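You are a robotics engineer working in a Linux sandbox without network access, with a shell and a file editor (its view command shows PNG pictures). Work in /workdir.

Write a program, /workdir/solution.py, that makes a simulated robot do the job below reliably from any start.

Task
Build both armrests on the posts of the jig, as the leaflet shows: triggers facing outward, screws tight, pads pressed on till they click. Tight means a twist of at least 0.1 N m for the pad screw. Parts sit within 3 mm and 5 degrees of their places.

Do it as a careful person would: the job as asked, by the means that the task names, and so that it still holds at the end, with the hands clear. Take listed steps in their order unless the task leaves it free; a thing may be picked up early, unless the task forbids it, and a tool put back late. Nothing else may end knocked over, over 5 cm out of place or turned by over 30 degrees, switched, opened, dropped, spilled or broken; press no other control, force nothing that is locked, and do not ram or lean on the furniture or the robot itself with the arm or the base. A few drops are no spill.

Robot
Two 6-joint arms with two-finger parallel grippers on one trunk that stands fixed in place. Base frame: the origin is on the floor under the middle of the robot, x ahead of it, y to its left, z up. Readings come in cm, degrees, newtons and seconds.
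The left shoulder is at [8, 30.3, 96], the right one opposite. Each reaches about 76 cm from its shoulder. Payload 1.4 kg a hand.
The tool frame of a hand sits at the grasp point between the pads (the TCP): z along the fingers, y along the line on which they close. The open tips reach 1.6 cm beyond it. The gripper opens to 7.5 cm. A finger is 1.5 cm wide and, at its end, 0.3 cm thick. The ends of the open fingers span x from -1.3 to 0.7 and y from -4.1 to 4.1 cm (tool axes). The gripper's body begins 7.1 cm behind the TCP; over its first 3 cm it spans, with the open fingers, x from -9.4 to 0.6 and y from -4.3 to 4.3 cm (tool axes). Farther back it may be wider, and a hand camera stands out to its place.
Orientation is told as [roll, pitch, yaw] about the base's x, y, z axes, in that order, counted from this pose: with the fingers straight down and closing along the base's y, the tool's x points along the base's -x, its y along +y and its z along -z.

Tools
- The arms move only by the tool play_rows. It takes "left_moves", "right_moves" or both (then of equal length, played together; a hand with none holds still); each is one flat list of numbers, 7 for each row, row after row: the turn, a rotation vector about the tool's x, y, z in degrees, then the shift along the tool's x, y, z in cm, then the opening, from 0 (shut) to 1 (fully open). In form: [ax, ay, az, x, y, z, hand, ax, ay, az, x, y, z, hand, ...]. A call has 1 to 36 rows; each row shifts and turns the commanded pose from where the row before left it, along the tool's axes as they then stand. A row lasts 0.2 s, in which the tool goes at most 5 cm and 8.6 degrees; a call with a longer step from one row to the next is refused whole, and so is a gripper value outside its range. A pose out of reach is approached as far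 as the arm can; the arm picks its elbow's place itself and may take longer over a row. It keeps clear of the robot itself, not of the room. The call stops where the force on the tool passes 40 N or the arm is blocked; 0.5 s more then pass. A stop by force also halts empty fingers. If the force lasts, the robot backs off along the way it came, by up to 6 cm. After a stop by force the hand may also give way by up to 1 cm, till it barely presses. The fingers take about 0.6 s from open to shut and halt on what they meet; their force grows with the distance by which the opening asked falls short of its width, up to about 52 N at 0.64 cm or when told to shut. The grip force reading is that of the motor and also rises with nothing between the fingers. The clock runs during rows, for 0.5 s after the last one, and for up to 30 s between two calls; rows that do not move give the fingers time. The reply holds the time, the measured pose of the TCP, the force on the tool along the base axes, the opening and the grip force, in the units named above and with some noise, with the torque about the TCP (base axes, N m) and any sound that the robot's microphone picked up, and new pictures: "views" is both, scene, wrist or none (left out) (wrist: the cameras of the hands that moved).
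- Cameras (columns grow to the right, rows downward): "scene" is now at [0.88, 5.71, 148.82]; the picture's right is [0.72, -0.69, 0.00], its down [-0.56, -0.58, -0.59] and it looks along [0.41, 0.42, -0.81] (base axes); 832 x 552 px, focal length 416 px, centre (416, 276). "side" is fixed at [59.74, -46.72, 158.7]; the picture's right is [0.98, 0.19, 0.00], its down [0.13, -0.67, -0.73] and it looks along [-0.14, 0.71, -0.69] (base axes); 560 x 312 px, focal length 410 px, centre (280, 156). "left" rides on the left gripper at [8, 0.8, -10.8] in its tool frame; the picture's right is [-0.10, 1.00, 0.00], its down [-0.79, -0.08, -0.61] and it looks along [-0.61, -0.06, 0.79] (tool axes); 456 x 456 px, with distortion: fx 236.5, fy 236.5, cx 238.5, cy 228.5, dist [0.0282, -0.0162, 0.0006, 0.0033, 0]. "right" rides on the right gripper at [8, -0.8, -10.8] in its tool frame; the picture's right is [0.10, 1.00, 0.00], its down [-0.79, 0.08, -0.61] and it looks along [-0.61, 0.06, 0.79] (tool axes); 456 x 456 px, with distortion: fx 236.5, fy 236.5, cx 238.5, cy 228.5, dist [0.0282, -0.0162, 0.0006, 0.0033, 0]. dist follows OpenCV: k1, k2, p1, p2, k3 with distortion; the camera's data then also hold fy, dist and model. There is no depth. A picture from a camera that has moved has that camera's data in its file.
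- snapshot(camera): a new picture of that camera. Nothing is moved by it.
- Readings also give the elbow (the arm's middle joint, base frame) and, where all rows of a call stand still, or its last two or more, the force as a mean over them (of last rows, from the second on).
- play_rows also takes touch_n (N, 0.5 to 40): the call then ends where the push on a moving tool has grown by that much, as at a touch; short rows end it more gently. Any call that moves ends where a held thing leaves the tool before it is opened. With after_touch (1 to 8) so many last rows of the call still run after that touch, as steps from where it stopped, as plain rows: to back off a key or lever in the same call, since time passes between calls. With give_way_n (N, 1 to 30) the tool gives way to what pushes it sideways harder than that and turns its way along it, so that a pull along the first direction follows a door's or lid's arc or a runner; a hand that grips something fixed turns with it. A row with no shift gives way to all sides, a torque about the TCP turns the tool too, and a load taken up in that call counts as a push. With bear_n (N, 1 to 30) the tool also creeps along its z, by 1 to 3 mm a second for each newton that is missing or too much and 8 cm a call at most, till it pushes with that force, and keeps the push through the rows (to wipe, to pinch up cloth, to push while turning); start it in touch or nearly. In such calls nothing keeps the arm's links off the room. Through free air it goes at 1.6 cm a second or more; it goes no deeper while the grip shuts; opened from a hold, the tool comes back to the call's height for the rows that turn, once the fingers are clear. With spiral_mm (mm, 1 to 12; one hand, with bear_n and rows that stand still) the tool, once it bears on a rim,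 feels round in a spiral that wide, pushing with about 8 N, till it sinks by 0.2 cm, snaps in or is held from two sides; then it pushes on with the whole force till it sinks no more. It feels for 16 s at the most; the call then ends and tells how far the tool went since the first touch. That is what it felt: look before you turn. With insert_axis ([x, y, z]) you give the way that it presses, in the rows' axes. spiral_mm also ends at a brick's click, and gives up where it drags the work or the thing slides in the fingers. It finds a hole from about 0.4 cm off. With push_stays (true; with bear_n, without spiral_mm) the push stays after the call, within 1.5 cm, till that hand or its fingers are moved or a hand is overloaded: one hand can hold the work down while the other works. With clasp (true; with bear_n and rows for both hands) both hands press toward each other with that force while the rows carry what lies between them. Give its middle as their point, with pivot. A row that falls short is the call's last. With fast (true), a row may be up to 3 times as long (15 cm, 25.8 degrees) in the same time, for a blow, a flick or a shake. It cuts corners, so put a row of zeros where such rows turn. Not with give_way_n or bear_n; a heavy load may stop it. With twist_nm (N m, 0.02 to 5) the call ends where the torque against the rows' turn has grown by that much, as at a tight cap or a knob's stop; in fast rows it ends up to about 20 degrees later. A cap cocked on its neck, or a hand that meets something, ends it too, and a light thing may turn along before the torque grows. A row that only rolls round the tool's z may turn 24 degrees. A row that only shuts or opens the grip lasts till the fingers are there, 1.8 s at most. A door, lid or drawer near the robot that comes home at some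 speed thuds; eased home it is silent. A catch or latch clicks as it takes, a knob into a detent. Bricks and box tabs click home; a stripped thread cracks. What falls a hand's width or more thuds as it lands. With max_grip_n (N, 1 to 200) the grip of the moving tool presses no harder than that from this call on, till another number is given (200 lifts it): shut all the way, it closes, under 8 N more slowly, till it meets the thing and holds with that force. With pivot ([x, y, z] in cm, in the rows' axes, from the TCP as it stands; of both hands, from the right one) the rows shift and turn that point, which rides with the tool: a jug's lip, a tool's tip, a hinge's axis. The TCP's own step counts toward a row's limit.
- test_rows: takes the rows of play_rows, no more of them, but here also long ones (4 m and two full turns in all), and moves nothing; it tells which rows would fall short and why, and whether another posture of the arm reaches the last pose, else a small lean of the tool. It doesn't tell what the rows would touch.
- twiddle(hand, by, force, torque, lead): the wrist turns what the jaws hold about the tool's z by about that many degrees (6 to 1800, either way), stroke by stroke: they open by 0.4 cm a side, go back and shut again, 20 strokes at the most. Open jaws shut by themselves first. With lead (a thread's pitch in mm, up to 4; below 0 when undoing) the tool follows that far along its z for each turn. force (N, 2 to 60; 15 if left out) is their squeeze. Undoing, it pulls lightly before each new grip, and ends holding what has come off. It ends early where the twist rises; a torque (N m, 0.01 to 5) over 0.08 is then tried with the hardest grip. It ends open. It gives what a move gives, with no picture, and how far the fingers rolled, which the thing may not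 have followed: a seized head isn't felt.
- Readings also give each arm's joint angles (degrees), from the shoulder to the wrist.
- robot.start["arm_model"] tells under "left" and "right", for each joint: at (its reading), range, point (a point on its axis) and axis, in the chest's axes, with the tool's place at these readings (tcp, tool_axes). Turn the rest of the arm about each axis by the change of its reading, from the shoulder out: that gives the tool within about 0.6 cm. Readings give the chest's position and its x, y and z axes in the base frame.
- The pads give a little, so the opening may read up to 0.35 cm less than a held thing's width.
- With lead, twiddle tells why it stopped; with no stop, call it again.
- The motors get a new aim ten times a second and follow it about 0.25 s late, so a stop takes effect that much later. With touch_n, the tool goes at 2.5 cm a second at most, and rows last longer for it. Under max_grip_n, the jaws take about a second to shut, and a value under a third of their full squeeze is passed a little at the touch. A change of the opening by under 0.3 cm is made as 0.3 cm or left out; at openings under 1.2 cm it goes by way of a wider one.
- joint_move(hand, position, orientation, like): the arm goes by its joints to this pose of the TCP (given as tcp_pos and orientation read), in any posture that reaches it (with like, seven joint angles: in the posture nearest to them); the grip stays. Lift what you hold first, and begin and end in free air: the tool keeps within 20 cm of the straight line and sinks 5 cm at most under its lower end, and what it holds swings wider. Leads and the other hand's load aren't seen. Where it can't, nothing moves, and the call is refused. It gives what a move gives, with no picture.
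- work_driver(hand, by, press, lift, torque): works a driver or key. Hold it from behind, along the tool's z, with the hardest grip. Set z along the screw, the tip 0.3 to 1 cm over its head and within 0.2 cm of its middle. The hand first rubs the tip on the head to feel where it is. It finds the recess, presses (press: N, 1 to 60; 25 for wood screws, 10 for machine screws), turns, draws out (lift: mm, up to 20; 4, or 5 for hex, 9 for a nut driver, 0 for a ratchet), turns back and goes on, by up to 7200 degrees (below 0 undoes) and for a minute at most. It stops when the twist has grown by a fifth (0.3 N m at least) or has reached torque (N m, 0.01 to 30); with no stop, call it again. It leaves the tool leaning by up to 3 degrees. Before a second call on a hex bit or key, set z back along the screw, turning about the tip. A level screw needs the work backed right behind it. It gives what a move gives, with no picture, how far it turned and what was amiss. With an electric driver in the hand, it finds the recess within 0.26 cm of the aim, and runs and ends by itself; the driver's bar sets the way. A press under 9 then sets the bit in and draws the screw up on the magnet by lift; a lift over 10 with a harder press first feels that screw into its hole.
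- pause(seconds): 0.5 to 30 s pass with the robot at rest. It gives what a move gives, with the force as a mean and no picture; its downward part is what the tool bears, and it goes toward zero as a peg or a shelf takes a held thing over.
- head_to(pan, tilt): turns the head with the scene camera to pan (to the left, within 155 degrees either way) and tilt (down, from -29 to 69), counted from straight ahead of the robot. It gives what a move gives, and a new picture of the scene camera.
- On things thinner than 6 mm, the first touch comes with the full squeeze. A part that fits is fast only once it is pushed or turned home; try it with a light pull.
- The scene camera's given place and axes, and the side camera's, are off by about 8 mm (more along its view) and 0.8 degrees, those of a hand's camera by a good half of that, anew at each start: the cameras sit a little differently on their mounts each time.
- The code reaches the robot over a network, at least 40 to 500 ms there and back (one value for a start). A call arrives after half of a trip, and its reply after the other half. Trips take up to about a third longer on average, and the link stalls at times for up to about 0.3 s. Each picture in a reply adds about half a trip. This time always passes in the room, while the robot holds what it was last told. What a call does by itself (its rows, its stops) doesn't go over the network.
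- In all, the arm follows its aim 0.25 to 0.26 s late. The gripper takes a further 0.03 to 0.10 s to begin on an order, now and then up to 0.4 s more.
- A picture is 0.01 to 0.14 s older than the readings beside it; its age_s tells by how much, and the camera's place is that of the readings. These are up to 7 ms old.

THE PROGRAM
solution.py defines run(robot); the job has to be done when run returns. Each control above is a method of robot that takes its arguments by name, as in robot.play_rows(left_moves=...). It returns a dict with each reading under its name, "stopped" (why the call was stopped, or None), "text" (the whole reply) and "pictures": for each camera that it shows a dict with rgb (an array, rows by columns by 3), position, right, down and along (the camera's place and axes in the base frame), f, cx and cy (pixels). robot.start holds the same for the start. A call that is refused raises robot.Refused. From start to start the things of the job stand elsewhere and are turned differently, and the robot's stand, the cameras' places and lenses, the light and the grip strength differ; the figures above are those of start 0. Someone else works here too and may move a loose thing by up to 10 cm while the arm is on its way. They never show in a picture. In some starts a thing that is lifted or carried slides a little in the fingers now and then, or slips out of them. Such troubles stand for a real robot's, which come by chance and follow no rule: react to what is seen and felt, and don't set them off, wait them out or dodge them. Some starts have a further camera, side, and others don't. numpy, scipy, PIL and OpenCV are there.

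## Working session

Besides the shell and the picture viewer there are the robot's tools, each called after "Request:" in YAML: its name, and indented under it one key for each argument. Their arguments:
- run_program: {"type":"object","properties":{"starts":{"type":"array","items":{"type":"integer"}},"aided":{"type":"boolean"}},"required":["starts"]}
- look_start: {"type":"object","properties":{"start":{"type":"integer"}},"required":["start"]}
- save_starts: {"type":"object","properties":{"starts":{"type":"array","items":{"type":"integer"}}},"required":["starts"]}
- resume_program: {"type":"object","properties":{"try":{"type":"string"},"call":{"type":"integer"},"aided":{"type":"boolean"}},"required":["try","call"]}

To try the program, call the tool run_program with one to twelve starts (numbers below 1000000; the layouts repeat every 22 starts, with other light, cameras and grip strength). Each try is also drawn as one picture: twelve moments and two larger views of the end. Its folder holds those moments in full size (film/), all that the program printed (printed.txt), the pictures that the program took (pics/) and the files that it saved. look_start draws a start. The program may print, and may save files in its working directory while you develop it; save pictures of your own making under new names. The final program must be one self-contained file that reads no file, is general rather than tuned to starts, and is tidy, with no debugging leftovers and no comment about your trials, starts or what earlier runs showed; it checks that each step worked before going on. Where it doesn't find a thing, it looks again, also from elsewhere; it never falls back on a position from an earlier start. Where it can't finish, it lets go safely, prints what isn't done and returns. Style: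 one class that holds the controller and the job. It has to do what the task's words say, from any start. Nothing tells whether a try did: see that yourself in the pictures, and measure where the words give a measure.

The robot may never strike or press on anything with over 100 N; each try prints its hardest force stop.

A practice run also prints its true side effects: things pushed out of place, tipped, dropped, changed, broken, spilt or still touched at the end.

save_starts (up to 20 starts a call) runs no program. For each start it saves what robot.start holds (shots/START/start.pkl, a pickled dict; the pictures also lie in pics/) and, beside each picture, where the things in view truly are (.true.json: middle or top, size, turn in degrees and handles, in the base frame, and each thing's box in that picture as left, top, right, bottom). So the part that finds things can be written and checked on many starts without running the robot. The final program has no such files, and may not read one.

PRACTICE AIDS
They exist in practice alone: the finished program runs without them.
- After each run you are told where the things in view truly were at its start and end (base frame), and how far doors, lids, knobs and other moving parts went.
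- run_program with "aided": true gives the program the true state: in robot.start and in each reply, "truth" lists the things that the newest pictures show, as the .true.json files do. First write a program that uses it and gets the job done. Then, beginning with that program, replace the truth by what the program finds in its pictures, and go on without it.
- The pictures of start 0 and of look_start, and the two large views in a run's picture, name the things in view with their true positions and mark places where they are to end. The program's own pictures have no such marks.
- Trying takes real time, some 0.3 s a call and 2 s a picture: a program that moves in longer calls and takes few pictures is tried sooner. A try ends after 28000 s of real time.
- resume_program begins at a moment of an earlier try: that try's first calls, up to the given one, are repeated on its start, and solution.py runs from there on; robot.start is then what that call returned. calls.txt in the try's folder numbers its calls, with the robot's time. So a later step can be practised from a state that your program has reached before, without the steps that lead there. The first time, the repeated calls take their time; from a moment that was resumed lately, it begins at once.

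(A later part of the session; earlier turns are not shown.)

```bash
cd /workdir && python3 t_v.py 070_65 4 136 147 148 156; python3 t_q.py 070_65 left 141 156 | grep -v "snap\|head" | cut -c1-125; python3 t_q.py 070_72 left 66 73 | grep -v "snap\|head" | cut -c1-110;python3 t_q.py 070_72 right 140 145 | grep -v "snap\|head" | cut -c1-110; python3 t_q.py 070_76 left 172 178 | grep -v "snap\|head" | cut -c1-110; grep "gripped\|pre-grasp\|SLOW" runs/070_start72/notes.txt | sed -n '4,22p' | cut -c1-150
```

```text
141 play 8 open 4.70 w 4.70 F [-0.3, 0.3, 0.7] tips [27.64 15.11 81.01] z [-0.01 -0.34 -0.94] y [1.00 0.00 -0.01] x [-0.00 0.
142 play 3 open 0.00 w 3.74 F [0.3, -0.2, 1.3] tips [27.64 15.11 81.02] z [-0.01 -0.34 -0.94] y [1.00 0.00 -0.01] x [-0.00 0.
143 play 11 open 0.00 w 3.70 F [-1.3, 1.3, -2.1] tips [27.44 15.3  84.3 ] z [-0.01 -0.34 -0.94] y [1.00 0.00 -0.01] x [-0.00 
144 play 28 open 0.00 w 3.70 F [2.0, -0.8, 2.0] tips [53.74 24.54 92.29] z [0.35 0.00 -0.94] y [-0.01 1.00 -0.00] x [-0.94 -0
145 play 0 open -1.00 w 3.70 F [2.4, -1.2, 1.2] tips [53.74 24.59 92.26] z [0.35 0.00 -0.94] y [-0.01 1.00 -0.00] x [-0.94 -0
146 play 0 open -1.00 w 3.70 F [1.2, -0.8, 0.3] tips [53.76 24.59 92.26] z [0.35 0.00 -0.94] y [-0.01 1.00 -0.00] x [-0.94 -0
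149 play 16 open 0.00 w 3.70 F [-3.7, -1.6, 6.5] tips [52.07 24.94 90.83] z [0.72 -0.02 -0.70] y [0.02 1.00 -0.01] x [-0.70 0
150 play 8 open 0.00 w 3.70 F [-9.7, 0.7, 8.2] tips [52.16 24.85 90.83] z [0.72 -0.02 -0.69] y [0.02 1.00 -0.01] x [-0.69 0.0
151 play 8 open 0.00 w 3.70 F [-11.1, -0.2, 11.4] tips [52.65 24.8  90.95] z [0.73 -0.03 -0.68] y [0.02 1.00 -0.01] x [-0.68 
152 play 0 open -1.00 w 3.70 F [-5.3, 0.8, 5.1] tips [53.91 24.6  90.87] z [0.76 -0.03 -0.65] y [0.04 1.00 -0.00] x [-0.65 0.
153 play 0 open -1.00 w 3.70 F [-4.8, 0.3, 5.1] tips [53.93 24.59 90.87] z [0.76 -0.03 -0.65] y [0.04 1.00 -0.00] x [-0.65 0.
154 play 36 open 0.00 w 0.00 F [-1.3, 1.1, -2.3] tips [51.94  8.46 98.19] z [0.70 -0.36 -0.61] y [0.47 0.88 0.02] x [-0.53 0.
155 play 30 open 0.00 w 0.00 F [-0.1, 0.4, 1.2] tips [ -9.48  68.66 106.94] z [-0.23 0.52 -0.83] y [-0.91 -0.41 -0.00] x [0.3
66 play 20 open 7.50 w 7.45 F [2.0, -1.0, 0.4] tips [34.19 18.58 93.75] z [0.06 0.49 -0.87] y [0.94 0.27 0.22]
67 play 27 open 7.50 w 7.45 F [1.1, -0.2, 0.5] tips [34.64 22.74 84.21] z [0.08 0.40 -0.91] y [-0.98 0.21 0.00
68 play 3 open 4.70 w 4.64 F [0.4, 0.5, 0.2] tips [34.64 22.75 84.23] z [0.09 0.40 -0.91] y [-0.98 0.21 -0.00]
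69 play 10 open 4.70 w 4.64 F [2.4, 0.0, -0.6] tips [34.66 22.63 81.51] z [0.08 0.40 -0.91] y [-0.98 0.21 0.01
70 play 8 open 4.70 w 4.64 F [-0.1, 0.1, -0.2] tips [34.71 22.49 81.05] z [0.08 0.40 -0.91] y [-0.98 0.21 0.01
71 play 3 open 0.00 w 3.74 F [-1.1, 1.0, 0.3] tips [34.7  22.49 81.05] z [0.08 0.40 -0.91] y [-0.98 0.21 0.01]
72 play 11 open 0.00 w 0.00 F [0.5, 0.2, -0.7] tips [34.58 22.67 84.55] z [0.09 0.40 -0.91] y [-0.98 0.21 -0.0
140 play 8 open 4.70 w 4.72 F [0.0, 1.2, 0.3] tips [33.74 10.45 80.93] z [0.33 -0.01 -0.94] y [0.00 1.00 -0.01
141 play 8 open 4.70 w 4.72 F [-1.6, -1.8, 0.3] tips [33.81 10.76 80.93] z [0.34 0.00 -0.94] y [-0.00 1.00 0.0
142 play 8 open 4.70 w 4.72 F [3.2, 5.5, 0.1] tips [33.82 10.5  80.86] z [0.34 -0.01 -0.94] y [-0.00 1.00 -0.0
143 play 3 open 0.00 w 0.00 F [0.9, 2.7, 0.8] tips [33.82 10.48 80.78] z [0.34 -0.01 -0.94] y [-0.00 1.00 -0.0
144 play 11 open 0.00 w 0.00 F [-1.0, -2.1, -0.1] tips [33.86 10.43 84.61] z [0.34 0.00 -0.94] y [0.00 1.00 0.
172 play 10 open 4.70 w 4.69 F [1.0, -2.4, -0.8] tips [33.54 25.55 81.61] z [0.50 0.31 -0.81] y [-0.53 0.85 0.
173 play 8 open 4.70 w 4.69 F [0.9, 0.0, -1.7] tips [33.27 25.38 80.97] z [0.49 0.31 -0.82] y [-0.53 0.85 0.01
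174 play 8 open 4.70 w 4.69 F [1.8, 0.1, -1.1] tips [33.29 25.4  80.98] z [0.49 0.31 -0.81] y [-0.53 0.85 0.01
175 play 8 open 4.70 w 4.69 F [0.6, -1.3, 0.3] tips [33.44 25.3  81.07] z [0.50 0.31 -0.81] y [-0.53 0.85 -0.0
176 play 3 open 0.00 w 0.00 F [-0.7, -0.9, 0.4] tips [33.45 25.3  81.07] z [0.50 0.31 -0.81] y [-0.53 0.85 -0.
177 play 11 open 0.00 w 0.00 F [-0.8, 0.3, 0.0] tips [33.5  25.48 84.79] z [0.51 0.31 -0.80] y [-0.53 0.85 -0.
67 pre-grasp [0.84] [0.05 -0.16 -0.00] [-0.02 0.00 -0.02 0.21 -0.02 -0.10]
71 gripped [0.00 0.01 0.13 0.29 -0.17 -0.19] 3.74 55.10
76 pre-grasp [0.90] [0.02 0.13 0.01] [0.03 -0.01 0.03 -0.08 -0.08 0.06]
80 gripped [0.01 0.01 0.00 -0.22 -0.11 0.10] 3.74 55.30
81 SLOW right [54 -13 85] [51 -14 95] [34 11 84]
90 pre-grasp [0.83] [0.02 0.09 -0.00] [-0.01 0.00 -0.04 0.26 0.02 -0.12]
94 gripped [-0.00 -0.01 0.07 0.26 -0.08 -0.09] 3.74 55.30
95 SLOW left [52 15 97] [54 14 92]
123 pre-grasp [0.62] [0.12 -0.02 0.04] [0.15 0.00 0.32 -0.10 -0.22 0.05]
132 pre-grasp [0.94] [0.30 -0.07 0.00] [0.03 0.00 0.03 0.07 -0.22 -0.03]
143 gripped [-0.02 0.06 -0.08 -0.39 -0.10 0.16] 0.00 38.40
148 pre-grasp [0.81] [0.16 -0.01 0.09] [0.01 -0.01 0.00 0.00 -0.00 -0.00]
152 gripped [0.12 -0.06 0.00 -0.03 0.38 -0.41] 4.88 54.60
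153 SLOW left [42 6.85 108] [40 16 85] [34 25 85] [27 31 80]
159 SLOW left [27 31 80]
178 pre-grasp [0.91] [-0.05 0.02 0.01] [-0.05 -0.00 0.09 -0.01 -0.04 -0.00]
182 gripped [-0.02 -0.00 -0.07 0.43 -0.64 -0.04] 3.74 55.40
183 SLOW left [26 30 85] [27 33 86] [29 8.65 84]
199 pre-grasp [0.89] [0.17 0.08 0.00] [0.03 0.01 0.02 0.05 -0.13 -0.05]
```

View /workdir/v/a.png

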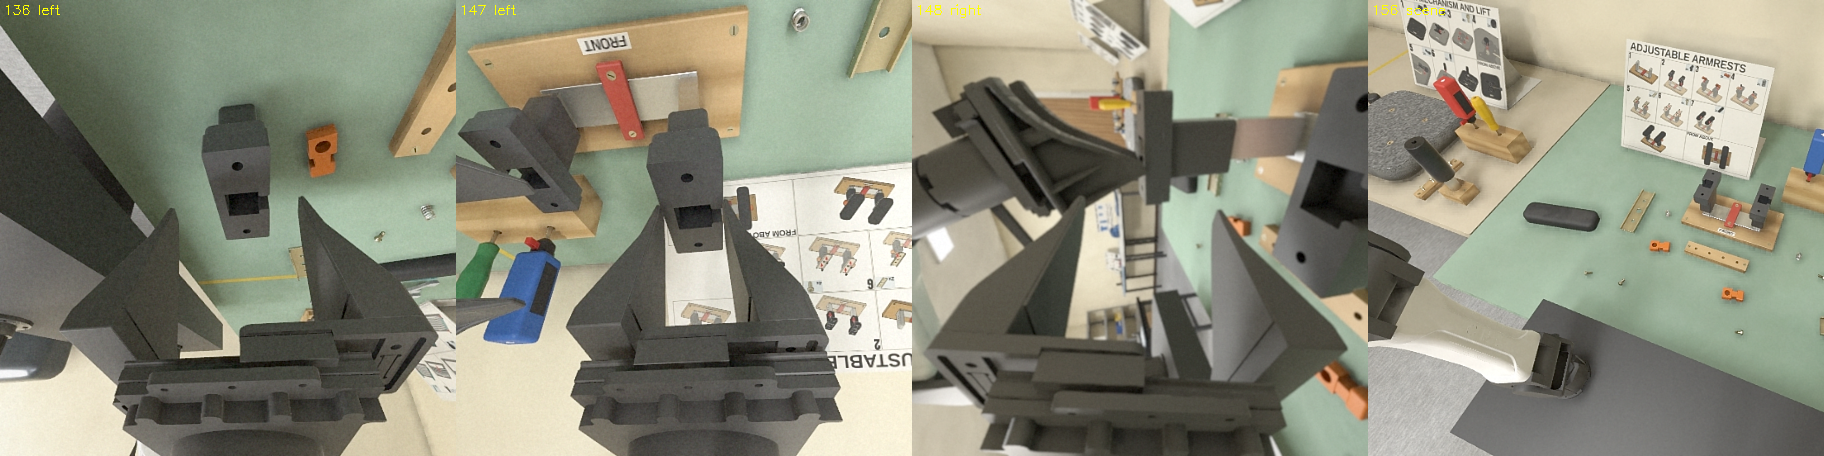

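```bash
cd /workdir && ls && cat dev.json && cat solution.py && wc -l src/*.py && cat full.py && cat mk.py
```

```text
__pycache__
ba1.pkl
ba1.py
ba2.py
blk.py
blk2.py
body_fit.py
cal.pkl
cal2.pkl
cands.pkl
cfg.py
column_err.npy
dev.json
dev.py
devb.py
dv.py
e1.py
e2.py
e3.py
e4.py
e5.py
ed.py
err1.py
err2.py
exp_body.py
fg1.py
fg2.py
final.py
full.py
hv.sh
hy.py
jigs.pkl
jigviews.pkl
kin.py
knock.py
lay.py
light.py
lin.pkl
lp.py
mk.py
mo.py
notes.txt
nt.sh
off.py
off2.py
ov.py
p1.py
p2.py
pad_err.npy
pics
plate_err.npy
replay.py
resume.json
runs
scan.py
scr_err.py
shape.py
shape2.py
sheet.py
shots
sim.py
sim_a.txt
sim_b.txt
slips.py
sm.py
sm.sh
solution.py
spring_err.npy
src
src_drag
src_v1
src_v2
src_v3
src_v4
src_v5
src_v6
src_v7
src_v8
src_v9
start0
sw.py
t1.py
t10.py
t11.py
t12.py
t13.py
t14.py
t15.py
t16.py
t17.py
t18.py
t19.py
t2.py
t20.py
t21.py
t22.py
t23.py
t24.py
t25.py
t26.py
t27.py
t28.py
t29.py
t3.py
t30.py
t31.py
t32.py
t33.py
t34.py
t35.py
t36.py
t37.py
t38.py
t39.py
t4.py
t40.py
t41.py
t42.py
t43.py
t44.py
t45.py
t46.py
t47.py
t48.py
t49.py
t5.py
t50.py
t51.py
t52.py
t53.py
t54.py
t55.py
t56.py
t57.py
t58.py
t59.py
t6.py
t60.py
t61.py
t62.py
t63.py
t7.py
t70.py
t71.py
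t72.py
t73.py
t74.py
t75.py
t76.py
t77.py
t8.py
t80.py
t81.py
t82.py
t83.py
t84.py
t85.py
t86.py
t87.py
t88.py
t89.py
t9.py
t90.py
t_63.py
t_bl.py
t_f.py
t_f2.py
t_h.py
t_l.py
t_lf.py
t_m.py
t_n2.py
t_nudge.py
t_pb.py
t_q.py
t_r.py
t_r2.py
t_rel.py
t_rel2.py
t_s.py
t_sl.py
t_tum.py
t_tw.py
t_v.py
t_w.py
tab.py
tr.py
trigger_err.npy
trk0.py
tw.py
v
vis0.py
x1.py
x10.py
x11.py
x12.py
x13.py
x14.py
x15.py
x16.json
x16.py
x17.py
x18.py
x2.py
x3.py
x4.py
x5.py
x6.py
x7.py
x8.py
x9.py
{"real":6500,"troubles":8,"exp":1}
import sys;sys.path.insert(0,'/workdir')
from full import run
   219 src/a_geo.py
   239 src/b1_shapes.py
    89 src/b2_models.py
   274 src/b3_vision.py
   162 src/b4_detect.py
   388 src/c_motion.py
   360 src/d_look.py
   152 src/e_plan.py
   518 src/f_job.py
   168 src/g_main.py
  2569 total
from devb import *
import json
def experiment(D):
    def far(): return max(D.loose('pad'),key=lambda t:t.pose[0,3])
    def stroke(tag,local,turn,length,force,steep):
        v,t=D.look_at(far());arm=D.arms['left']
        end=np.sign(from_shoulder(apply(t.pose,[0,-10,0]))-from_shoulder(apply(t.pose,[0,10,0])))
        spot=apply(t.pose,np.multiply(local,[end,end,1]));way=length*(t.pose@rot(Z,turn))[:3,0]*end
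        things=D.things;D.things=[x for x in things if x is not t or local[2]<2]
        found=[D.poke(arm,t,spot,way) for _ in range(8)];D.things=things
        found=[f for f in found if f[0]>0.03]
        if not found: D.note('XT',tag,'no pose');return
        tool=min(found,key=lambda f:steep*f[1][2,2])[1];push=(FINGER_ENDS,[0,0,-force])
        D.note('XRAKE',tag,apply(tool,FINGER_ENDS),way,inverse(arm,tool))
        D.jaws(arm,0,20);D.travel(arm,shift(z=3)@tool);D.line(arm,shift(z=.8)@tool)
        D.settle(arm,shift(z=.6)@tool,FINGER_ENDS,-.3,.3,.15,4);D.line(arm,tool,learn=0,push=push)
        D.note('XAT',np.round(apply(D.tool(arm),FINGER_ENDS)-spot,2),D.reply['left_wrist_force']);D.tell('pad',np.array([76,14]),'left')
        for k in (1,2,3):
            D.line(arm,shift(*way*k/3)@tool,step=.4,learn=0,push=push)
            D.note('XAT',np.round(apply(D.tool(arm),FINGER_ENDS)-spot,2),D.reply['left_wrist_force']);D.tell('pad',np.array([76,14]),'left')
        D.line(arm,shift(*way+[0,0,4])@tool,learn=0);t.distance=np.inf
    for a in (('top3',[-.8,8.3,2.72],0,4,3,1),('top8',[-.8,8.3,2.72],0,4,8,1),('top2',[0,8.3,2.72],0,3,1.5,-1),('low',[-2.2,11,.1],-45,7,1.5,1),('low2',[-2.6,10.6,.1],-35,7,1.5,1)):
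        try: D.free_hands();stroke(*a)
        except Trouble as e: D.note('XT',e)
def run(robot):
    state=None
    if robot.start['time_s']>1:
        state=json.load(open('/workdir/resume.json'))
        if isinstance(state,list): state=min(state,key=lambda f:abs(pickle.load(open(f,'rb')).get('when',0)-robot.start['time_s']))
    D=Dev(robot,state)
    try:
        if json.load(open('/workdir/dev.json')).get('exp') and any(t['name']=='arm pad' and t['centre'][0]>78 for t in robot.start.get('truth',[])):
            if not state: D.set_up();D.survey();D.locate('pad',2);D.checkpoint('pads')
            experiment(D)
        else: D.build()
        D.note('DONE' if not D.to_do() else 'GAVEUP')
    except Halt: D.note('HALTED')
    except Exception: D.note('FAILED',traceback.format_exc()[-700:])
    finally: D.save()
"""Builds final.py from src/, without the development notes."""
import ast,glob,re
src=''.join(open(f).read() for f in sorted(glob.glob('/workdir/src/*.py')))
tree=ast.parse(src);lines=src.split('\n');drop=set()
for n in ast.walk(tree):
    if isinstance(n,ast.Expr) and isinstance(n.value,ast.Call) and isinstance(n.value.func,ast.Attribute) and n.value.func.attr in('note','checkpoint'):
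        drop|=set(range(n.lineno-1,n.end_lineno))
body='\n'.join(l for k,l in enumerate(lines) if k not in drop).rstrip('\n')
head='''"""Builds both armrests on the posts of the jig.

The head camera finds the jig and the parts, and pictures of the jig calibrate the arms and their cameras. One hand
brings each part to its seat while the cameras of both hands watch it. The electric driver tightens the screws till its
clutch clicks, and the pads are pressed on till they snap home.
"""
'''
out=head+body+'\n\n\ndef run(robot):\n    ArmrestBuilder(robot).run()\n'
compile(out,'final.py','exec');open('/workdir/final.py','w').write(out);print(len(out.split('\n')),'lines')
```

```bash
cd /workdir && cat src/f_job.py
```

```text
    # ------------------------------------------------------------ handling parts

    def find(self, kind):
        """A loose part of this kind, and the close view in which it has just been seen."""
        for _ in range(6):
            if not any(thing.sure for thing in self.loose(kind)):
                self.survey()
                self.locate(kind, 1)
            known = [thing for thing in self.loose(kind) if thing.sure]
            if not known:
                break
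            view, thing = self.look_at(min(known, key=lambda thing: thing.tries))
            if thing:
                return view, thing
        raise Trouble('no %s was found' % kind)

    def pick(self, arm, thing, grasp):
        kind = thing.kind
        self.park(self.other(arm))
        above = inverse(arm, shift(z=3.5) @ thing.pose @ grasp.approach)
        arm.opening = next((opening for opening in (7.5, 6, 4.5, 3) if opening > grasp.opening
                            and self.clearance(arm, above, opening) > 1), grasp.opening)
        view = self.go_and_look(arm, above)
        others = [t for t in self.things if t is not thing]
        options, least = [], (0.5 if kind in SHINY else 0.65) - 0.15 * has_fallen(thing)
        for pose in [thing.pose] + [pose for _, pose in detect(view, kind, others, thing.pose[:3, 3], 1.5, int(kind in SHINY), RESTS[kind])]:
            part = resting(kind, shift(*(pose - thing.pose)[:2, 3]) @ thing.pose, 0.5, 3)
            view.hand.step = np.zeros(6)
            seen, share = fit([(view, part)], others + [part], (4, 3, 2, 2), 5)[0]
            options.append((share if seen > 5 else least, world(part), view.hand.step))
        share, pose, view.hand.step = max(options, key=first)
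        self.note('pre-grasp', np.array([o[0] for o in options]), pose[:3,3]-thing.pose[:3,3], view.hand.step, pictures=[(view, [body(kind, pose)])])
        if share < least:
            self.forget(thing)
            raise Trouble('the %s is no longer where it was' % kind)
        thing.pose = pose
        self.trust(arm, view.hand)
        goal = thing.pose @ grasp.approach
        self.jaws(arm, grasp.opening)
        self.line(arm, shift(z=0.6) @ goal)
        self.settle(arm, goal, FINGERTIPS, -0.12, 0.12, 0.08)
        miss = to_step(inv(self.tool(arm)) @ goal)
        self.jaws(arm, 0, grasp.squeeze or PARTS[kind].squeeze)
        arm.held, arm.grip, arm.grip_width = thing, from_step(miss * [1, 0, 1, 0, 1, 0]) @ inv(grasp.pose), grasp.width
        arm.first_grip = arm.grip
        self.note('gripped', miss, arm.width, self.reply[arm.name + '_grasp_force'])
        self.line(arm, shift(z=3.5) @ goal, learn=0)
        if grasp.twists:
            arm.grip_width = max(arm.width, 0.7 if kind == 'screw' else grasp.width - 0.25)
        self.check_grip(arm)

    def check_grip(self, arm):
        if arm.width < 0.25:
            self.lose(arm)
        if abs(arm.width - arm.grip_width + 0.1) > 0.4:
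            raise Trouble('the %s is not in the fingers as it should be' % arm.held.kind)

    def release(self, arm, way):
        """Open the fingers a little and draw the hand back."""
        room, arm.held = 0.5 if arm.held.kind == 'screw' else 0.9, None
        self.jaws(arm, arm.width + room)
        self.line(arm, shift(*way) @ self.tool(arm), learn=0, hold=2)

    def put_down(self, arm, pose):
        goal = pose @ inv(arm.grip)
        goal = shift(z=max(0, TABLE + 0.06 - apply(goal, FINGER[:, :3])[:, 2].min())) @ goal
        self.travel(arm, shift(z=3) @ goal)
        self.line(arm, shift(z=0.4) @ goal)
        self.settle(arm, goal, FINGERTIPS, 0.1, 0.5, 0.2)
        height = apply(self.tool(arm), FINGERTIPS)[2] - apply(goal, FINGERTIPS)[2]
        self.probe(arm, FINGERTIPS, height + 0.1, height - 0.2)
        arm.held.pose, arm.held.distance = pose, np.inf
        overhung = arm.held.kind == 'column' and pose[2, 2] > 0.7 and goal[2, 3] < TABLE + 6
        self.release(arm, -4.5 * unit(goal[:3, 2] * [1, 1, 0]) + [0, 0, 0.5] if overhung else [0, 0, 3.5])

    def rake(self, thing):
        """Push a part into the open with shut fingers."""
        arm, tool, way, outcome = self.choose_stroke(thing)
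        self.note('RAKE', thing.kind, arm.name, apply(tool, FINGER_ENDS), way, inverse(arm, tool), outcome[:2, 3], yaw_of(outcome))
        self.park(self.other(arm))
        self.jaws(arm, 0, 20)
        self.travel(arm, shift(z=3) @ tool)
        self.line(arm, shift(z=0.6) @ tool)
        self.settle(arm, tool, FINGER_ENDS, -0.1, 0.1, 0.12, 5)
        self.line(arm, shift(*way) @ tool, step=0.4, learn=0)
        self.note('raked', apply(self.tool(arm), FINGER_ENDS))
        self.line(arm, shift(*way + [0, 0, 3]) @ tool, learn=0)
        thing.pose, thing.distance = outcome, np.inf
        self.look_at(thing)

    def set_aside(self, arm):
        """Put what the hand holds back on the table: level if it can be, or else with the hand turned as it was at the pick."""
        stages, spheres = self.staging_poses(arm.held), box_beads(BOXES[arm.held.kind])
        slid = to_step(arm.grip @ inv(arm.first_grip)) * [1, 0, 1, 0, 1, 0]
        arm.grip = from_step(slid * (arm.held.kind not in SHINY)) @ arm.first_grip
        if not np.isfinite(self.put_costs(arm, arm.held, stages, [grasp(inv(arm.grip), arm.width)], 3.2).min()):
            now, then = (place_beads(stages[0] @ inv(arm.first_grip) @ grip, spheres)[:, 2].min() for grip in (arm.grip, arm.first_grip))
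            stages, arm.grip = shift(z=max(then - now, 0)) @ stages, arm.first_grip
        self.put_down(arm, stages[self.best_pose(arm, shift(z=0.3) @ stages, 3.2)])

    def tip_out(self, arm, end, away):
        """Tilt the held plate over a free spot, clear of a place, so that what lies in it slides off one end."""
        stages = self.staging_poses(arm.held)
        stages = stages[norm(stages[:, :2, 3] - away[:2]) > 10]
        options, boxes = [], self.obstacles([arm.held])
        for side, low in itertools.product((1, -1), repeat=2):
            corner = shift(2 * side, 7 * low)
            tilts = np.array([shift(z=0.7) @ shift(x=2 * side) @ rot(X, -low * angle) @ rot(Y, side * min(angle, 18)) @ inv(corner)
                              for angle in range(0, 61, 10)])
            poses = stages[:, None] @ tilts
            costs = self.put_costs(arm, arm.held, poses.reshape(-1, 4, 4), [grasp(inv(arm.grip), arm.width)], 1).reshape(len(stages), -1)
            room = box_gap(np.c_[apply(stages, [0, 3 * low, 0.5]), np.zeros(len(stages))][:, None], *boxes)
            for path, cost in zip(poses, costs.max(1) + (low != end) + 0.2 * np.maximum(9 - room, 0) + self.random.uniform(0, 0.6, len(stages))):
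                options.append((cost, path @ inv(arm.grip)))
        for cost, path in sorted(options, key=first)[:40]:
            if np.isfinite(cost) and self.clearance(arm, inverse(arm, path), partner=False).min() > 0.4:
                self.travel(arm, shift(z=2.5) @ path[0])
                self.drive(arm, inverse(arm, path).repeat(2, 0), learn=0)
                self.play(arm, [arm.aim + (-1) ** k * np.array([0, 0, 0, 1.5, 1.5, 4]) for k in range(8)] + [arm.aim], hold=3)
                self.note('tipped', cost, arm.held.pose[:3, 3])
                self.line(arm, shift(z=1) @ path[-1], learn=0)
                return
        raise Trouble('there is no room to tip the plate out')

    def post_observer(self, arm, seat):
        """Bring the other hand's camera to where it best adds to what this hand's camera tells of the held part."""
        observer, part, marks = self.other(arm), arm.held, np.array(PARTS[arm.held.kind].marks)
        observer.opening = FULL_OPENING
        hands, parts = self.robot_bodies()
        parts = [piece for piece in parts if hands[arm.name] in lineage(piece)]

        def telling(viewer, q):
            camera = body('block', forward(viewer, q) @ viewer.mount)
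            blockers = [piece for piece in parts if piece.kind != 'camera' or viewer is observer]
            return information(Record(**{**vars(viewer.lens), 'camera': camera, 'robot_parts': blockers}), part, self.things)

        def doubt(q):
            covariance = np.linalg.inv(own + telling(observer, q))
            levers = np.vstack([np.c_[np.eye(3), np.radians(np.cross(np.eye(3), mark)).T] for mark in marks])
            return np.diag(levers @ covariance @ levers.T) @ np.tile([1, 1, 0.3], len(marks))

        own = telling(arm, self.joints(arm)) + np.diag(np.array([0.3, 0.3, 0.3, 4, 4, 4]) ** -2.0)
        for near, far in ((13, 22), (20, 34)):
            options, rays = self.viewpoints(observer, apply(world(part), marks.mean(0)), near, far, clear=False)
            steep = unit(rays)[:, 2]
            good = (steep > 0.2) & (norm(options - self.joints(observer)) > 25)
            for height in (seat.part.stand, seat.part.entry + 3.5):
                good &= self.apart(observer, options, inverse(arm, self.over(arm, seat, height))) > 1.5
            merits = [doubt(q) * (1 + 6 * max(seat.part.steep - rise, 0)) for q, rise in zip(options[good][:70], steep[good])]
            for goal in options[good][np.argsort(merits)[:25 * (len(merits) > 3)].astype(int)]:
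                if self.route(observer, goal, 0):
                    self.travel(observer, goal)
                    return

    def measure(self, arm):
        """Find from both hands' cameras how the held part sits in the fingers, and where the hands are against the jig."""
        views = self.views(arm, self.other(arm))
        hand, shiny = views[0].hand, arm.held.kind in SHINY
        grip, doubt, pivot = arm.grip, GRIP_DOUBT, shift(*FINGERTIPS)
        if shiny:
            # Coils and threads are hard to make out, so each look starts afresh from how they were at the pick.
            grip = arm.first_grip
            doubt, pivot = AXIAL_GRIP_DOUBT, pivot @ rot(Y, np.degrees(np.arctan2(grip[0, 2], grip[2, 2])))
        fixed = [thing for thing in self.things if not thing.loose and thing.kind in ('jig', 'column', 'trigger', 'plate', 'holder')]
        fingers = [part for part in views[1].robot_parts if part.kind == 'finger' and part.parent is hand]

        def sight(swing, wide):
            held = loosened(arm.held.kind, pivot @ rot(Y, swing) @ inv(pivot) @ grip, np.multiply(doubt, [wide, 1, wide, 1, wide, 1]), pivot, hand)
            bodies = [thing if thing is self.jig else loosened(thing.kind, thing.usual, SEAT_DOUBT, thing.usual @ shift(*PARTS[thing.kind].middle))
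                      for thing in fixed]
            others = bodies + [held] + [thing for thing in self.things if thing not in fixed + [arm.held]]
            for view in views:
                view.hand.step = np.zeros(6)
            fit([(views[1], item) for item in bodies], others, (4, 3), 4)
            carried = [(view, held) for view in views] + [(views[1], finger) for finger in fingers]
            search(carried + [(views[0], item) for item in bodies], others, [hand, held.parent], reach=16 if wide == 1 else 28)
            results = fit(carried + [(view, item) for view in views for item in bodies], others, (3, 3, 2, 2))
            self.note('measured', results[:4], held.parent.step, hand.step, views[1].hand.step, np.array([overall(results[4 + k::len(bodies)]) for k in range(len(bodies))]),
                      pictures=[(view, bodies + [held] + fingers) for view in views])
            return overall(results[:2]), world(held), list(map(world, bodies)), [view.hand.step for view in views]

        outcomes = [sight(0, 1)]
        for swing in (0, -12, 12, -24, 24, -36, 36):
            if not shiny and max(outcomes, key=first)[0] < 0.7:
                outcomes.append(sight(swing, 3))
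        share, pose, poses, steps = max(outcomes, key=first)
        if not shiny and share < 0.5:
            raise Trouble('the %s cannot be made out in the fingers' % arm.held.kind)
        for thing, found in zip(fixed, poses):
            thing.pose = found
        for view, step in zip(views, steps):
            view.hand.step = step
            self.trust(view.arm, view.hand)
        arm.grip, arm.held.pose = inv(world(hand)) @ pose, pose

    def miss(self, arm, seat):
        """Where the leading point of the held part is, counted from its place."""
        mark = PARTS[arm.held.kind].marks[0]
        return apply(inv(seat.host.pose) @ self.tool(arm) @ arm.grip, mark) - apply(seat.offset, mark)

    def over(self, arm, seat, height, aside=(0, 0)):
        """The tool pose that holds the part over its seat."""
        return seat.host.pose @ shift(*aside, height) @ seat.offset @ inv(arm.grip)

    def tip(self, arm):
        return apply(arm.grip, PARTS[arm.held.kind].marks[0])

    def hover(self, arm, seat, height, aside=(0, 0), highest=0.7, lowest=0.12, looks=4):
        """Bring the held part, by eye, to where a dip of the shoulder lands it at this height over its seat."""
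        part = seat.part
        for _ in range(looks):
            self.settle(arm, self.over(arm, seat, height, aside), self.tip(arm), lowest, highest, part.aim, 4, part.turn)
            self.measure(arm)
            self.note('hover', self.miss(arm, seat), to_step(inv(seat.host.pose @ seat.offset) @ arm.held.pose)[3:])
            if self.settle(arm, self.over(arm, seat, height, aside), self.tip(arm), lowest - 0.07, highest + 0.2, 1.25 * part.aim, 0, 1.5 * part.turn):
                return

    def approach(self, arm, seat):
        """Carry the held part to just over its seat, with the other hand's camera looking on."""
        self.travel(arm, self.over(arm, seat, seat.part.entry + 1.5))
        self.check_grip(arm)
        self.post_observer(arm, seat)
        self.measure(arm)
        self.line(arm, self.over(arm, seat, seat.part.entry + 0.7))

    def feel_about(self, arm, seat):
        """Places round a seat's middle to try in turn; every few tries the onlooking camera moves to a new spot."""
        for count, aside in enumerate(SEARCH):
            if count % 3 == 2:
                self.post_observer(arm, seat)
                self.measure(arm)
            yield aside

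    def upper_hole(self, seat):
        """How far the plate's hole lies beside a screw's seat in the column."""
        spots = apply(inv(seat.host.pose) @ seat.post.parts['plate'].pose, PARTS['plate'].marks)
        return min(spots[:, :2] - seat.offset[:2, 3], key=norm)

    def enter(self, arm, seat, release=None):
        """Feel the held part into the mouth of its seat, and on to the height at which it is to be let go, if one is given."""
        part, screw = seat.part, arm.held.kind == 'screw'
        self.approach(arm, seat)
        for aside in self.feel_about(arm, seat):
            # As the wrist yields, a screw's tip skids the way that the fingers point.
            aim = aside + 0.6 * self.upper_hole(seat) - 0.11 * (inv(seat.host.pose) @ self.tool(arm))[:2, 2] if screw else aside
            self.hover(arm, seat, part.mouth, aim, 0.7 + part.entry - part.mouth, 0.12 + part.entry - part.mouth)
< truncated lines 248-265 >
... and goes on to the height of its release."""
        height = self.miss(arm, seat)[2]
        if height > seat.part.mouth - 0.16:
            return False
        if release and height > release + 0.1:
            self.probe(arm, self.tip(arm), height - release, 0)
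        return not release or self.miss(arm, seat)[2] < min(release + 0.25, seat.part.mouth - 0.22)

    def seat_pad(self, arm, seat):
        """Hook the pad's pocket over one corner of the plate, draw it against the plate's end and side, and level it."""
        def askew(side, end, roll, pitch, across, along, height=0):
            return (seat.host.pose @ seat.offset @ shift(-1.9 * side, 7 * end, 1.1 + height) @ rot(Y, side * roll) @ rot(X, -end * pitch)
                    @ shift(side * (1.9 + across), end * (along - 7)) @ inv(arm.grip))

        self.approach(arm, seat)
        corners = sorted(itertools.product((1, -1), repeat=2), key=lambda signs: -joint_room(inverse(arm, askew(*signs, 6, 2.5, 0, 0, 0.9))))
        for side, end in corners:
            point, axes = self.tip(arm), (seat.host.pose @ seat.offset)[:3, :3] * [side, end, 1]
            self.line(arm, askew(side, end, 6, 2.5, 0.3, 0.3, 0.9))
            self.settle(arm, askew(side, end, 6, 2.5, 0.3, 0.3), point, 0.6, 1.1, 0.08, 4, 0.6)
            for pose, force in (((6, 2.5, 0.3, 0.3), [0, 0, -3]), ((6, 2.5, 0.3, 0), [0, -3, -2.5]), ((6, 0, 0.3, 0), [0, -2.5, -3]),
                                ((6, 0, 0, 0), [-4, 0, -3]), ((0, 0, 0, 0, -0.5), [-3, 0, -5]), ((0, 0, 0, 0, -0.9), [0, 0, -6])):
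                self.lean(arm, askew(side, end, *pose), point, axes @ force)
            self.lean(arm, self.tool(arm), point, [0, 0, -1], 2)
            self.measure(arm)
            self.note('pad', self.misfit(arm.held, seat))
            if (self.misfit(arm.held, seat) < [0.5, 0.55]).all():
                return
            self.line(arm, self.over(arm, seat, seat.part.entry + 0.8), learn=0)
            self.check_grip(arm)
            self.measure(arm)
        raise Trouble('the pad does not go onto its plate')

    def press_home(self, pad):
        """Press on the middle of a pad with shut fingers, harder each time, till it clicks."""
        top, options = apply(pad.pose, [0, 0, PAD_HEIGHT]), []
        tools = np.array([pinch(*top, heading, tilt) for heading in range(-80, 81, 10) for tilt in range(0, 61, 4)])
        for arm in self.arms.values():
            for tool, cost in zip(tools, self.grasp_costs(arm, pad, tools, 0, 2.5)):
                if np.isfinite(cost):
                    q = inverse(arm, tool)
                    way = apply(tool, FINGER_ENDS) - link_poses(arm, q)[2][:3, 3]
                    force = np.r_[way[:2] / max(-way[2], norm(way[:2]) / 0.4), -1]
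                    options.append((cost + 30 * abs(self.lead(arm, q, (FINGER_ENDS, force))).max(), arm, tool, force))
        if not options:
            raise Trouble('no hand reaches the top of the pad')
        cost, arm, tool, force = min(options, key=first)
        self.note('press', cost, arm.name, inverse(arm, tool), force)
        self.park(self.other(arm))
        self.travel(arm, shift(z=2.5) @ tool)
        self.jaws(arm, 0, 20)
        self.line(arm, shift(z=-0.2) @ tool, learn=0)
        for newtons in (18, 22, 26, 30, 34, 38):
            self.bear(arm, inverse(arm, tool), FINGER_ENDS, 5)
            self.lean(arm, tool, FINGER_ENDS, newtons * force, 4, 2)
            self.note('  pressed', newtons, apply(self.tool(arm), FINGER_ENDS) - apply(tool, FINGER_ENDS), self.reply[arm.name + '_wrist_force'])
            self.lean(arm, tool, FINGER_ENDS, [0, 0, -3], 3, 0)
            if self.heard('snap'):
                break
        self.line(arm, shift(z=2.5) @ tool, learn=0)
        if not self.heard('snap'):
            raise Trouble('the pad did not click')

    def heard(self, word):
        return any(word in sound for sound in self.sounds)

    def insert(self, arm, seat, grasp):
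        """Put the held part into its seat and let go of it; if it does not rest there as it should, take it again."""
        thing, self.sounds = arm.held, []
        for attempt in range(3):
            if attempt:
                thing.pose = flat(*thing.pose[:2, 3], yaw_of(thing.pose), max(thing.pose[2, 3], (seat.host.pose @ seat.offset)[2, 3] + grasp.release))
                self.pick(arm, thing, grasp)
            if thing.kind == 'pad':
                self.seat_pad(arm, seat)
            else:
                self.enter(arm, seat, grasp.release)
            if thing.kind == 'column':
                self.slide_down(arm, seat)
            elif thing.kind == 'plate':
                self.hover(arm, seat, 0.35, highest=0.13, lowest=-0.13, looks=6)
            self.note('down', self.miss(arm, seat))
            self.release(arm, [0, 0, 3.5])
            if self.seated(arm, thing, seat):
                found = to_step(inv(seat.host.pose @ seat.offset) @ thing.pose) * [1, 1, 0, 0, 0, 1] * (thing.kind in ('trigger', 'plate'))
                thing.pose = thing.usual = seat.host.pose @ seat.offset @ from_step(found) @ shift(z=seat.part.stand)
                thing.loose, seat.post.parts[seat.name] = False, thing
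                return
        self.forget(thing)
        raise Trouble('the %s does not stay in its seat' % thing.kind)

    def seated(self, arm, thing, seat):
        """Whether a part is seen to rest in its seat; in doubt, the hand's camera looks again from elsewhere."""
        part, let_go = seat.part, thing.pose
        for look in range(3):
            if look:
                options, rays = self.viewpoints(arm, top_of(thing), part.distance - 4, part.distance + 6)
                if len(options):
                    self.travel(arm, options[np.argmax(unit(rays)[:, 2] + self.random.uniform(0, 0.4, len(options)))], hold=3)
            views, results = self.views(arm, self.other(arm)), []
            for guess, roam in ((seat.host.pose @ shift(z=part.stand) @ seat.offset, 0), (let_go, 0), (let_go, 2)):
                results.append(self.inspect(thing, views, guess, roam))
                share, thing.pose = max(results, key=first)
                beside, over = self.misfit(thing, seat)
                self.note('INSERTED', thing.kind, share, self.misfit(thing, seat))
                if share > (0.45 if thing.kind in SHINY else 0.6) and beside < part.play and over < part.stand + 0.4:
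                    return True
        return False

    def misfit(self, thing, seat):
        """How far the marks of a part lie beside their places at the most, and how far over them."""
        marks = PARTS[thing.kind].marks
        misses = apply(inv(seat.host.pose) @ thing.pose, marks) - apply(seat.offset, marks)
        return np.array([norm(misses[:, :2]).max(), misses[:, 2].max()])

    def inspect(self, thing, views, guess, roam):
        """How much of a part's outline is seen where it has come to rest on the jig, and its pose. It is sought near a guess."""
        part = loosened(thing.kind, guess, [0.3, 0.3, 0.5, 4, 4, 4], guess @ shift(*PARTS[thing.kind].middle))
        fixed = [t for t in self.things if not t.loose and t.kind in ('jig', 'column', 'trigger', 'plate') and t is not thing]
        others = [part] + [t for t in self.things if t is not thing]
        if roam:
            search([(view, part) for view in views], others, [part.parent], roam, 24)
        results = fit([(view, item) for item in [part] + fixed for view in views], others, (5, 4, 3, 2, 2), 3)[:2]
        self.note('inspected', results, part.parent.step, pictures=[(view, [part]) for view in views])
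        return overall(results), world(part)

    def seats(self, kind, post, hole=0):
        """The poses in which a part may go onto a post; hole tells a screw's place along the column's top."""
        height, yaws = SEATS[kind]
        if kind == 'column':
            host, offsets = self.jig, [shift(0, 7 * post.side, height) @ rot(Z, 90 * post.side)]
        else:
            host = {**post.plan, **post.parts}['plate' if kind == 'pad' else 'column']
            height -= post.driven.get(hole, 0)
            offsets = [shift(1.35 * (kind == 'trigger'), hole, height) @ rot(Z, yaw) for yaw in yaws]
        return [Record(post=post, name=hole or kind, part=PARTS[kind], host=host, offset=offset) for offset in offsets]

    def open_seats(self, kind):
        """The seats that a part of this kind may take next. Of a post's screws the far one comes first, so no hand passes over one."""
        seats = []
        for post in self.posts:
            for name in [name for name in (holes(post) if kind == 'screw' else [kind]) if name not in post.parts][:1]:
                seats += self.seats(kind, post, name if kind == 'screw' else 0)
        return seats

    # ------------------------------------------------------------ the driver

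    def draw_driver(self, screws):
        """Take the driver from its holder, with the arm and the grasp that reach all screws; each is a list of seats."""
        grasps = GRASPS['driver']

        def costs(arm):
            return self.put_costs(arm, self.driver, [self.driver.pose], grasps, 7.5)[0] + sum(
                self.put_costs(arm, self.driver, [seat.host.pose @ seat.offset for seat in seats], grasps, 2.5).min(0) for seats in screws)

        cost, arm, grasp = min(((cost, arm, grasp.pose) for arm in self.arms.values() for cost, grasp in zip(costs(arm), grasps)), key=first)
        if not np.isfinite(cost):
            raise Trouble('no grasp of the driver reaches all screws')
        self.park(self.other(arm))
        arm.opening = FULL_OPENING
        view = self.go_and_look(arm, self.driver.pose @ grasp @ shift(z=-6))
        foot = body('block', self.holder.pose, sigma=[0.6, 0.6, 0.05, 0.1, 0.1, 2])
        pair = [body('driver', DRIVER_STOWED, foot), body('holder', np.eye(4), foot)]
        results = fit([(view, item) for item in pair], pair, (6, 4, 3, 2, 2), 10)
        self.note('driver', cost, results, foot.step, view.hand.step, pictures=[(view, pair[::-1])])
        if results[0, 1] < 0.5:
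            raise Trouble('the driver is not in its holder')
        self.driver.pose, self.holder.pose = map(world, pair)
        self.holder.usual = self.holder.pose
        self.trust(arm, view.hand)
        goal = self.driver.pose @ grasp
        self.line(arm, goal)
        self.settle(arm, goal, FINGERTIPS, -0.15, 0.15, 0.08)
        self.jaws(arm, 0)
        start, arm.aim = self.tool(arm), arm.read.copy()
        arm.held, arm.grip, arm.grip_width = self.driver, inv(start) @ self.driver.pose, grasps[0].width
        self.note('gripped', to_step(inv(goal) @ start), arm.width)
        self.check_grip(arm)
        for rise in range(1, 9):
            self.line(arm, shift(z=rise) @ start, learn=0)
            self.note('  drawn', rise, to_step(inv(self.holder.pose) @ self.driver.pose), self.reply[arm.name + '_wrist_force'])
            if self.tool(arm)[2, 3] < start[2, 3] + rise - 2.5:
                raise Trouble('the driver sticks in its holder')
        return arm

    def set_bit(self, arm, seat):
        """Put the bit into a screw's recess."""
        self.approach(arm, seat)
        for aside in self.feel_about(arm, seat):
            self.hover(arm, seat, seat.part.mouth, aside, lowest=0.2)
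            height = self.miss(arm, seat)[2]
            self.probe(arm, self.tip(arm), height - seat.part.stand + 0.15, height - seat.part.entry - 0.1)
            self.measure(arm)
            miss = self.miss(arm, seat)
            self.note('bit', miss)
            if norm(miss[:2] - aside) < 0.17 and miss[2] < seat.part.mouth - 0.16:
                return
            self.hoist(arm, self.tip(arm), seat.part.entry + 0.5 - miss[2])
        raise Trouble('the bit does not find the screw')

    def run_screw(self, arm, seat):
        """Press the driver on till its clutch clicks; returns whether the screw is tight."""
        start, height = self.tool(arm), self.miss(arm, seat)[2]
        force, most, heights, twists, self.sounds = 11.0, 15.0, [], [], []
        self.bear(arm, inverse(arm, start), self.tip(arm), 6)
        for _ in range(30):
            q = inverse(arm, shift(z=max(self.miss(arm, seat)[2] - height, -1.4)) @ start)
            while self.bear(arm, q, self.tip(arm), force)['stopped'] and force > 8:
                force = most = force - 0.75
            reply = self.call('pause', seconds=2)
            heights.append(self.miss(arm, seat)[2])
            twists.append(reply[arm.name + '_moment'][2])
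            self.note('  run', force, self.miss(arm, seat), twists[-1], reply[arm.name + '_wrist_force'])
            if self.heard('click') or norm(self.miss(arm, seat)[:2]) > 0.8 or len(heights) > 8 and heights[-9] - heights[-1] < 0.04:
                break
            if len(heights) > 1 and heights[-2] - heights[-1] < 0.08:
                force = min(force + 0.75, most)
        twisted = self.heard('click') or np.mean(twists[-3:]) - np.percentile(twists, 10) > 0.22
        self.bear(arm, q, self.tip(arm), 3)
        # The twist that is left in the bit wedges it in the recess.
        centre = apply(self.tool(arm), self.tip(arm))
        unwound = shift(*centre) @ rot(Z, 8) @ shift(*-centre) @ self.tool(arm)
        self.line(arm, unwound, learn=0, push=(self.tip(arm), [0, 0, -3]))
        self.measure(arm)
        miss = self.miss(arm, seat)
        self.note('run', twisted, miss, self.reply[arm.name + '_moment'])
        seated = norm(miss[:2]) < 0.45
        if seated:
            seat.post.driven[seat.name] = np.clip(seat.part.stand - miss[2] + seat.post.driven.get(seat.name, 0), 0, 0.75)
        for turn in (0, 5, -5, 10):
            self.line(arm, shift(z=2.5) @ shift(*centre) @ rot(Z, turn) @ shift(*-centre) @ unwound, learn=0)
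            self.note('  out', self.miss(arm, seat))
            if self.miss(arm, seat)[2] > miss[2] + 1.2:
                return twisted and seated and seat.post.driven[seat.name] > 0.42
        raise Trouble('the bit sticks in the screw')

    def slide_down(self, arm, seat):
        """Let the held part slide down its guide till it stops."""
        for _ in range(12):
            height = self.miss(arm, seat)[2]
            self.line(arm, self.over(arm, seat, max(height - 1, -0.2)), step=0.3, learn=0.3 * (height > 1), push=(self.tip(arm), [0, 0, -0.5]))
            self.note('  slid', self.miss(arm, seat), self.reply[arm.name + '_wrist_force'])
            if self.miss(arm, seat)[2] > height - 0.05:
                return

    def stow_driver(self, arm):
        seat = Record(part=PARTS['driver'], host=self.holder, offset=DRIVER_STOWED)
        self.enter(arm, seat)
        self.slide_down(arm, seat)
        self.note('stowed', self.miss(arm, seat))
        arm.held = None
        self.jaws(arm, FULL_OPENING)
        self.line(arm, self.tool(arm) @ shift(z=-6), learn=0)
        self.driver.pose = self.holder.pose @ DRIVER_STOWED
```

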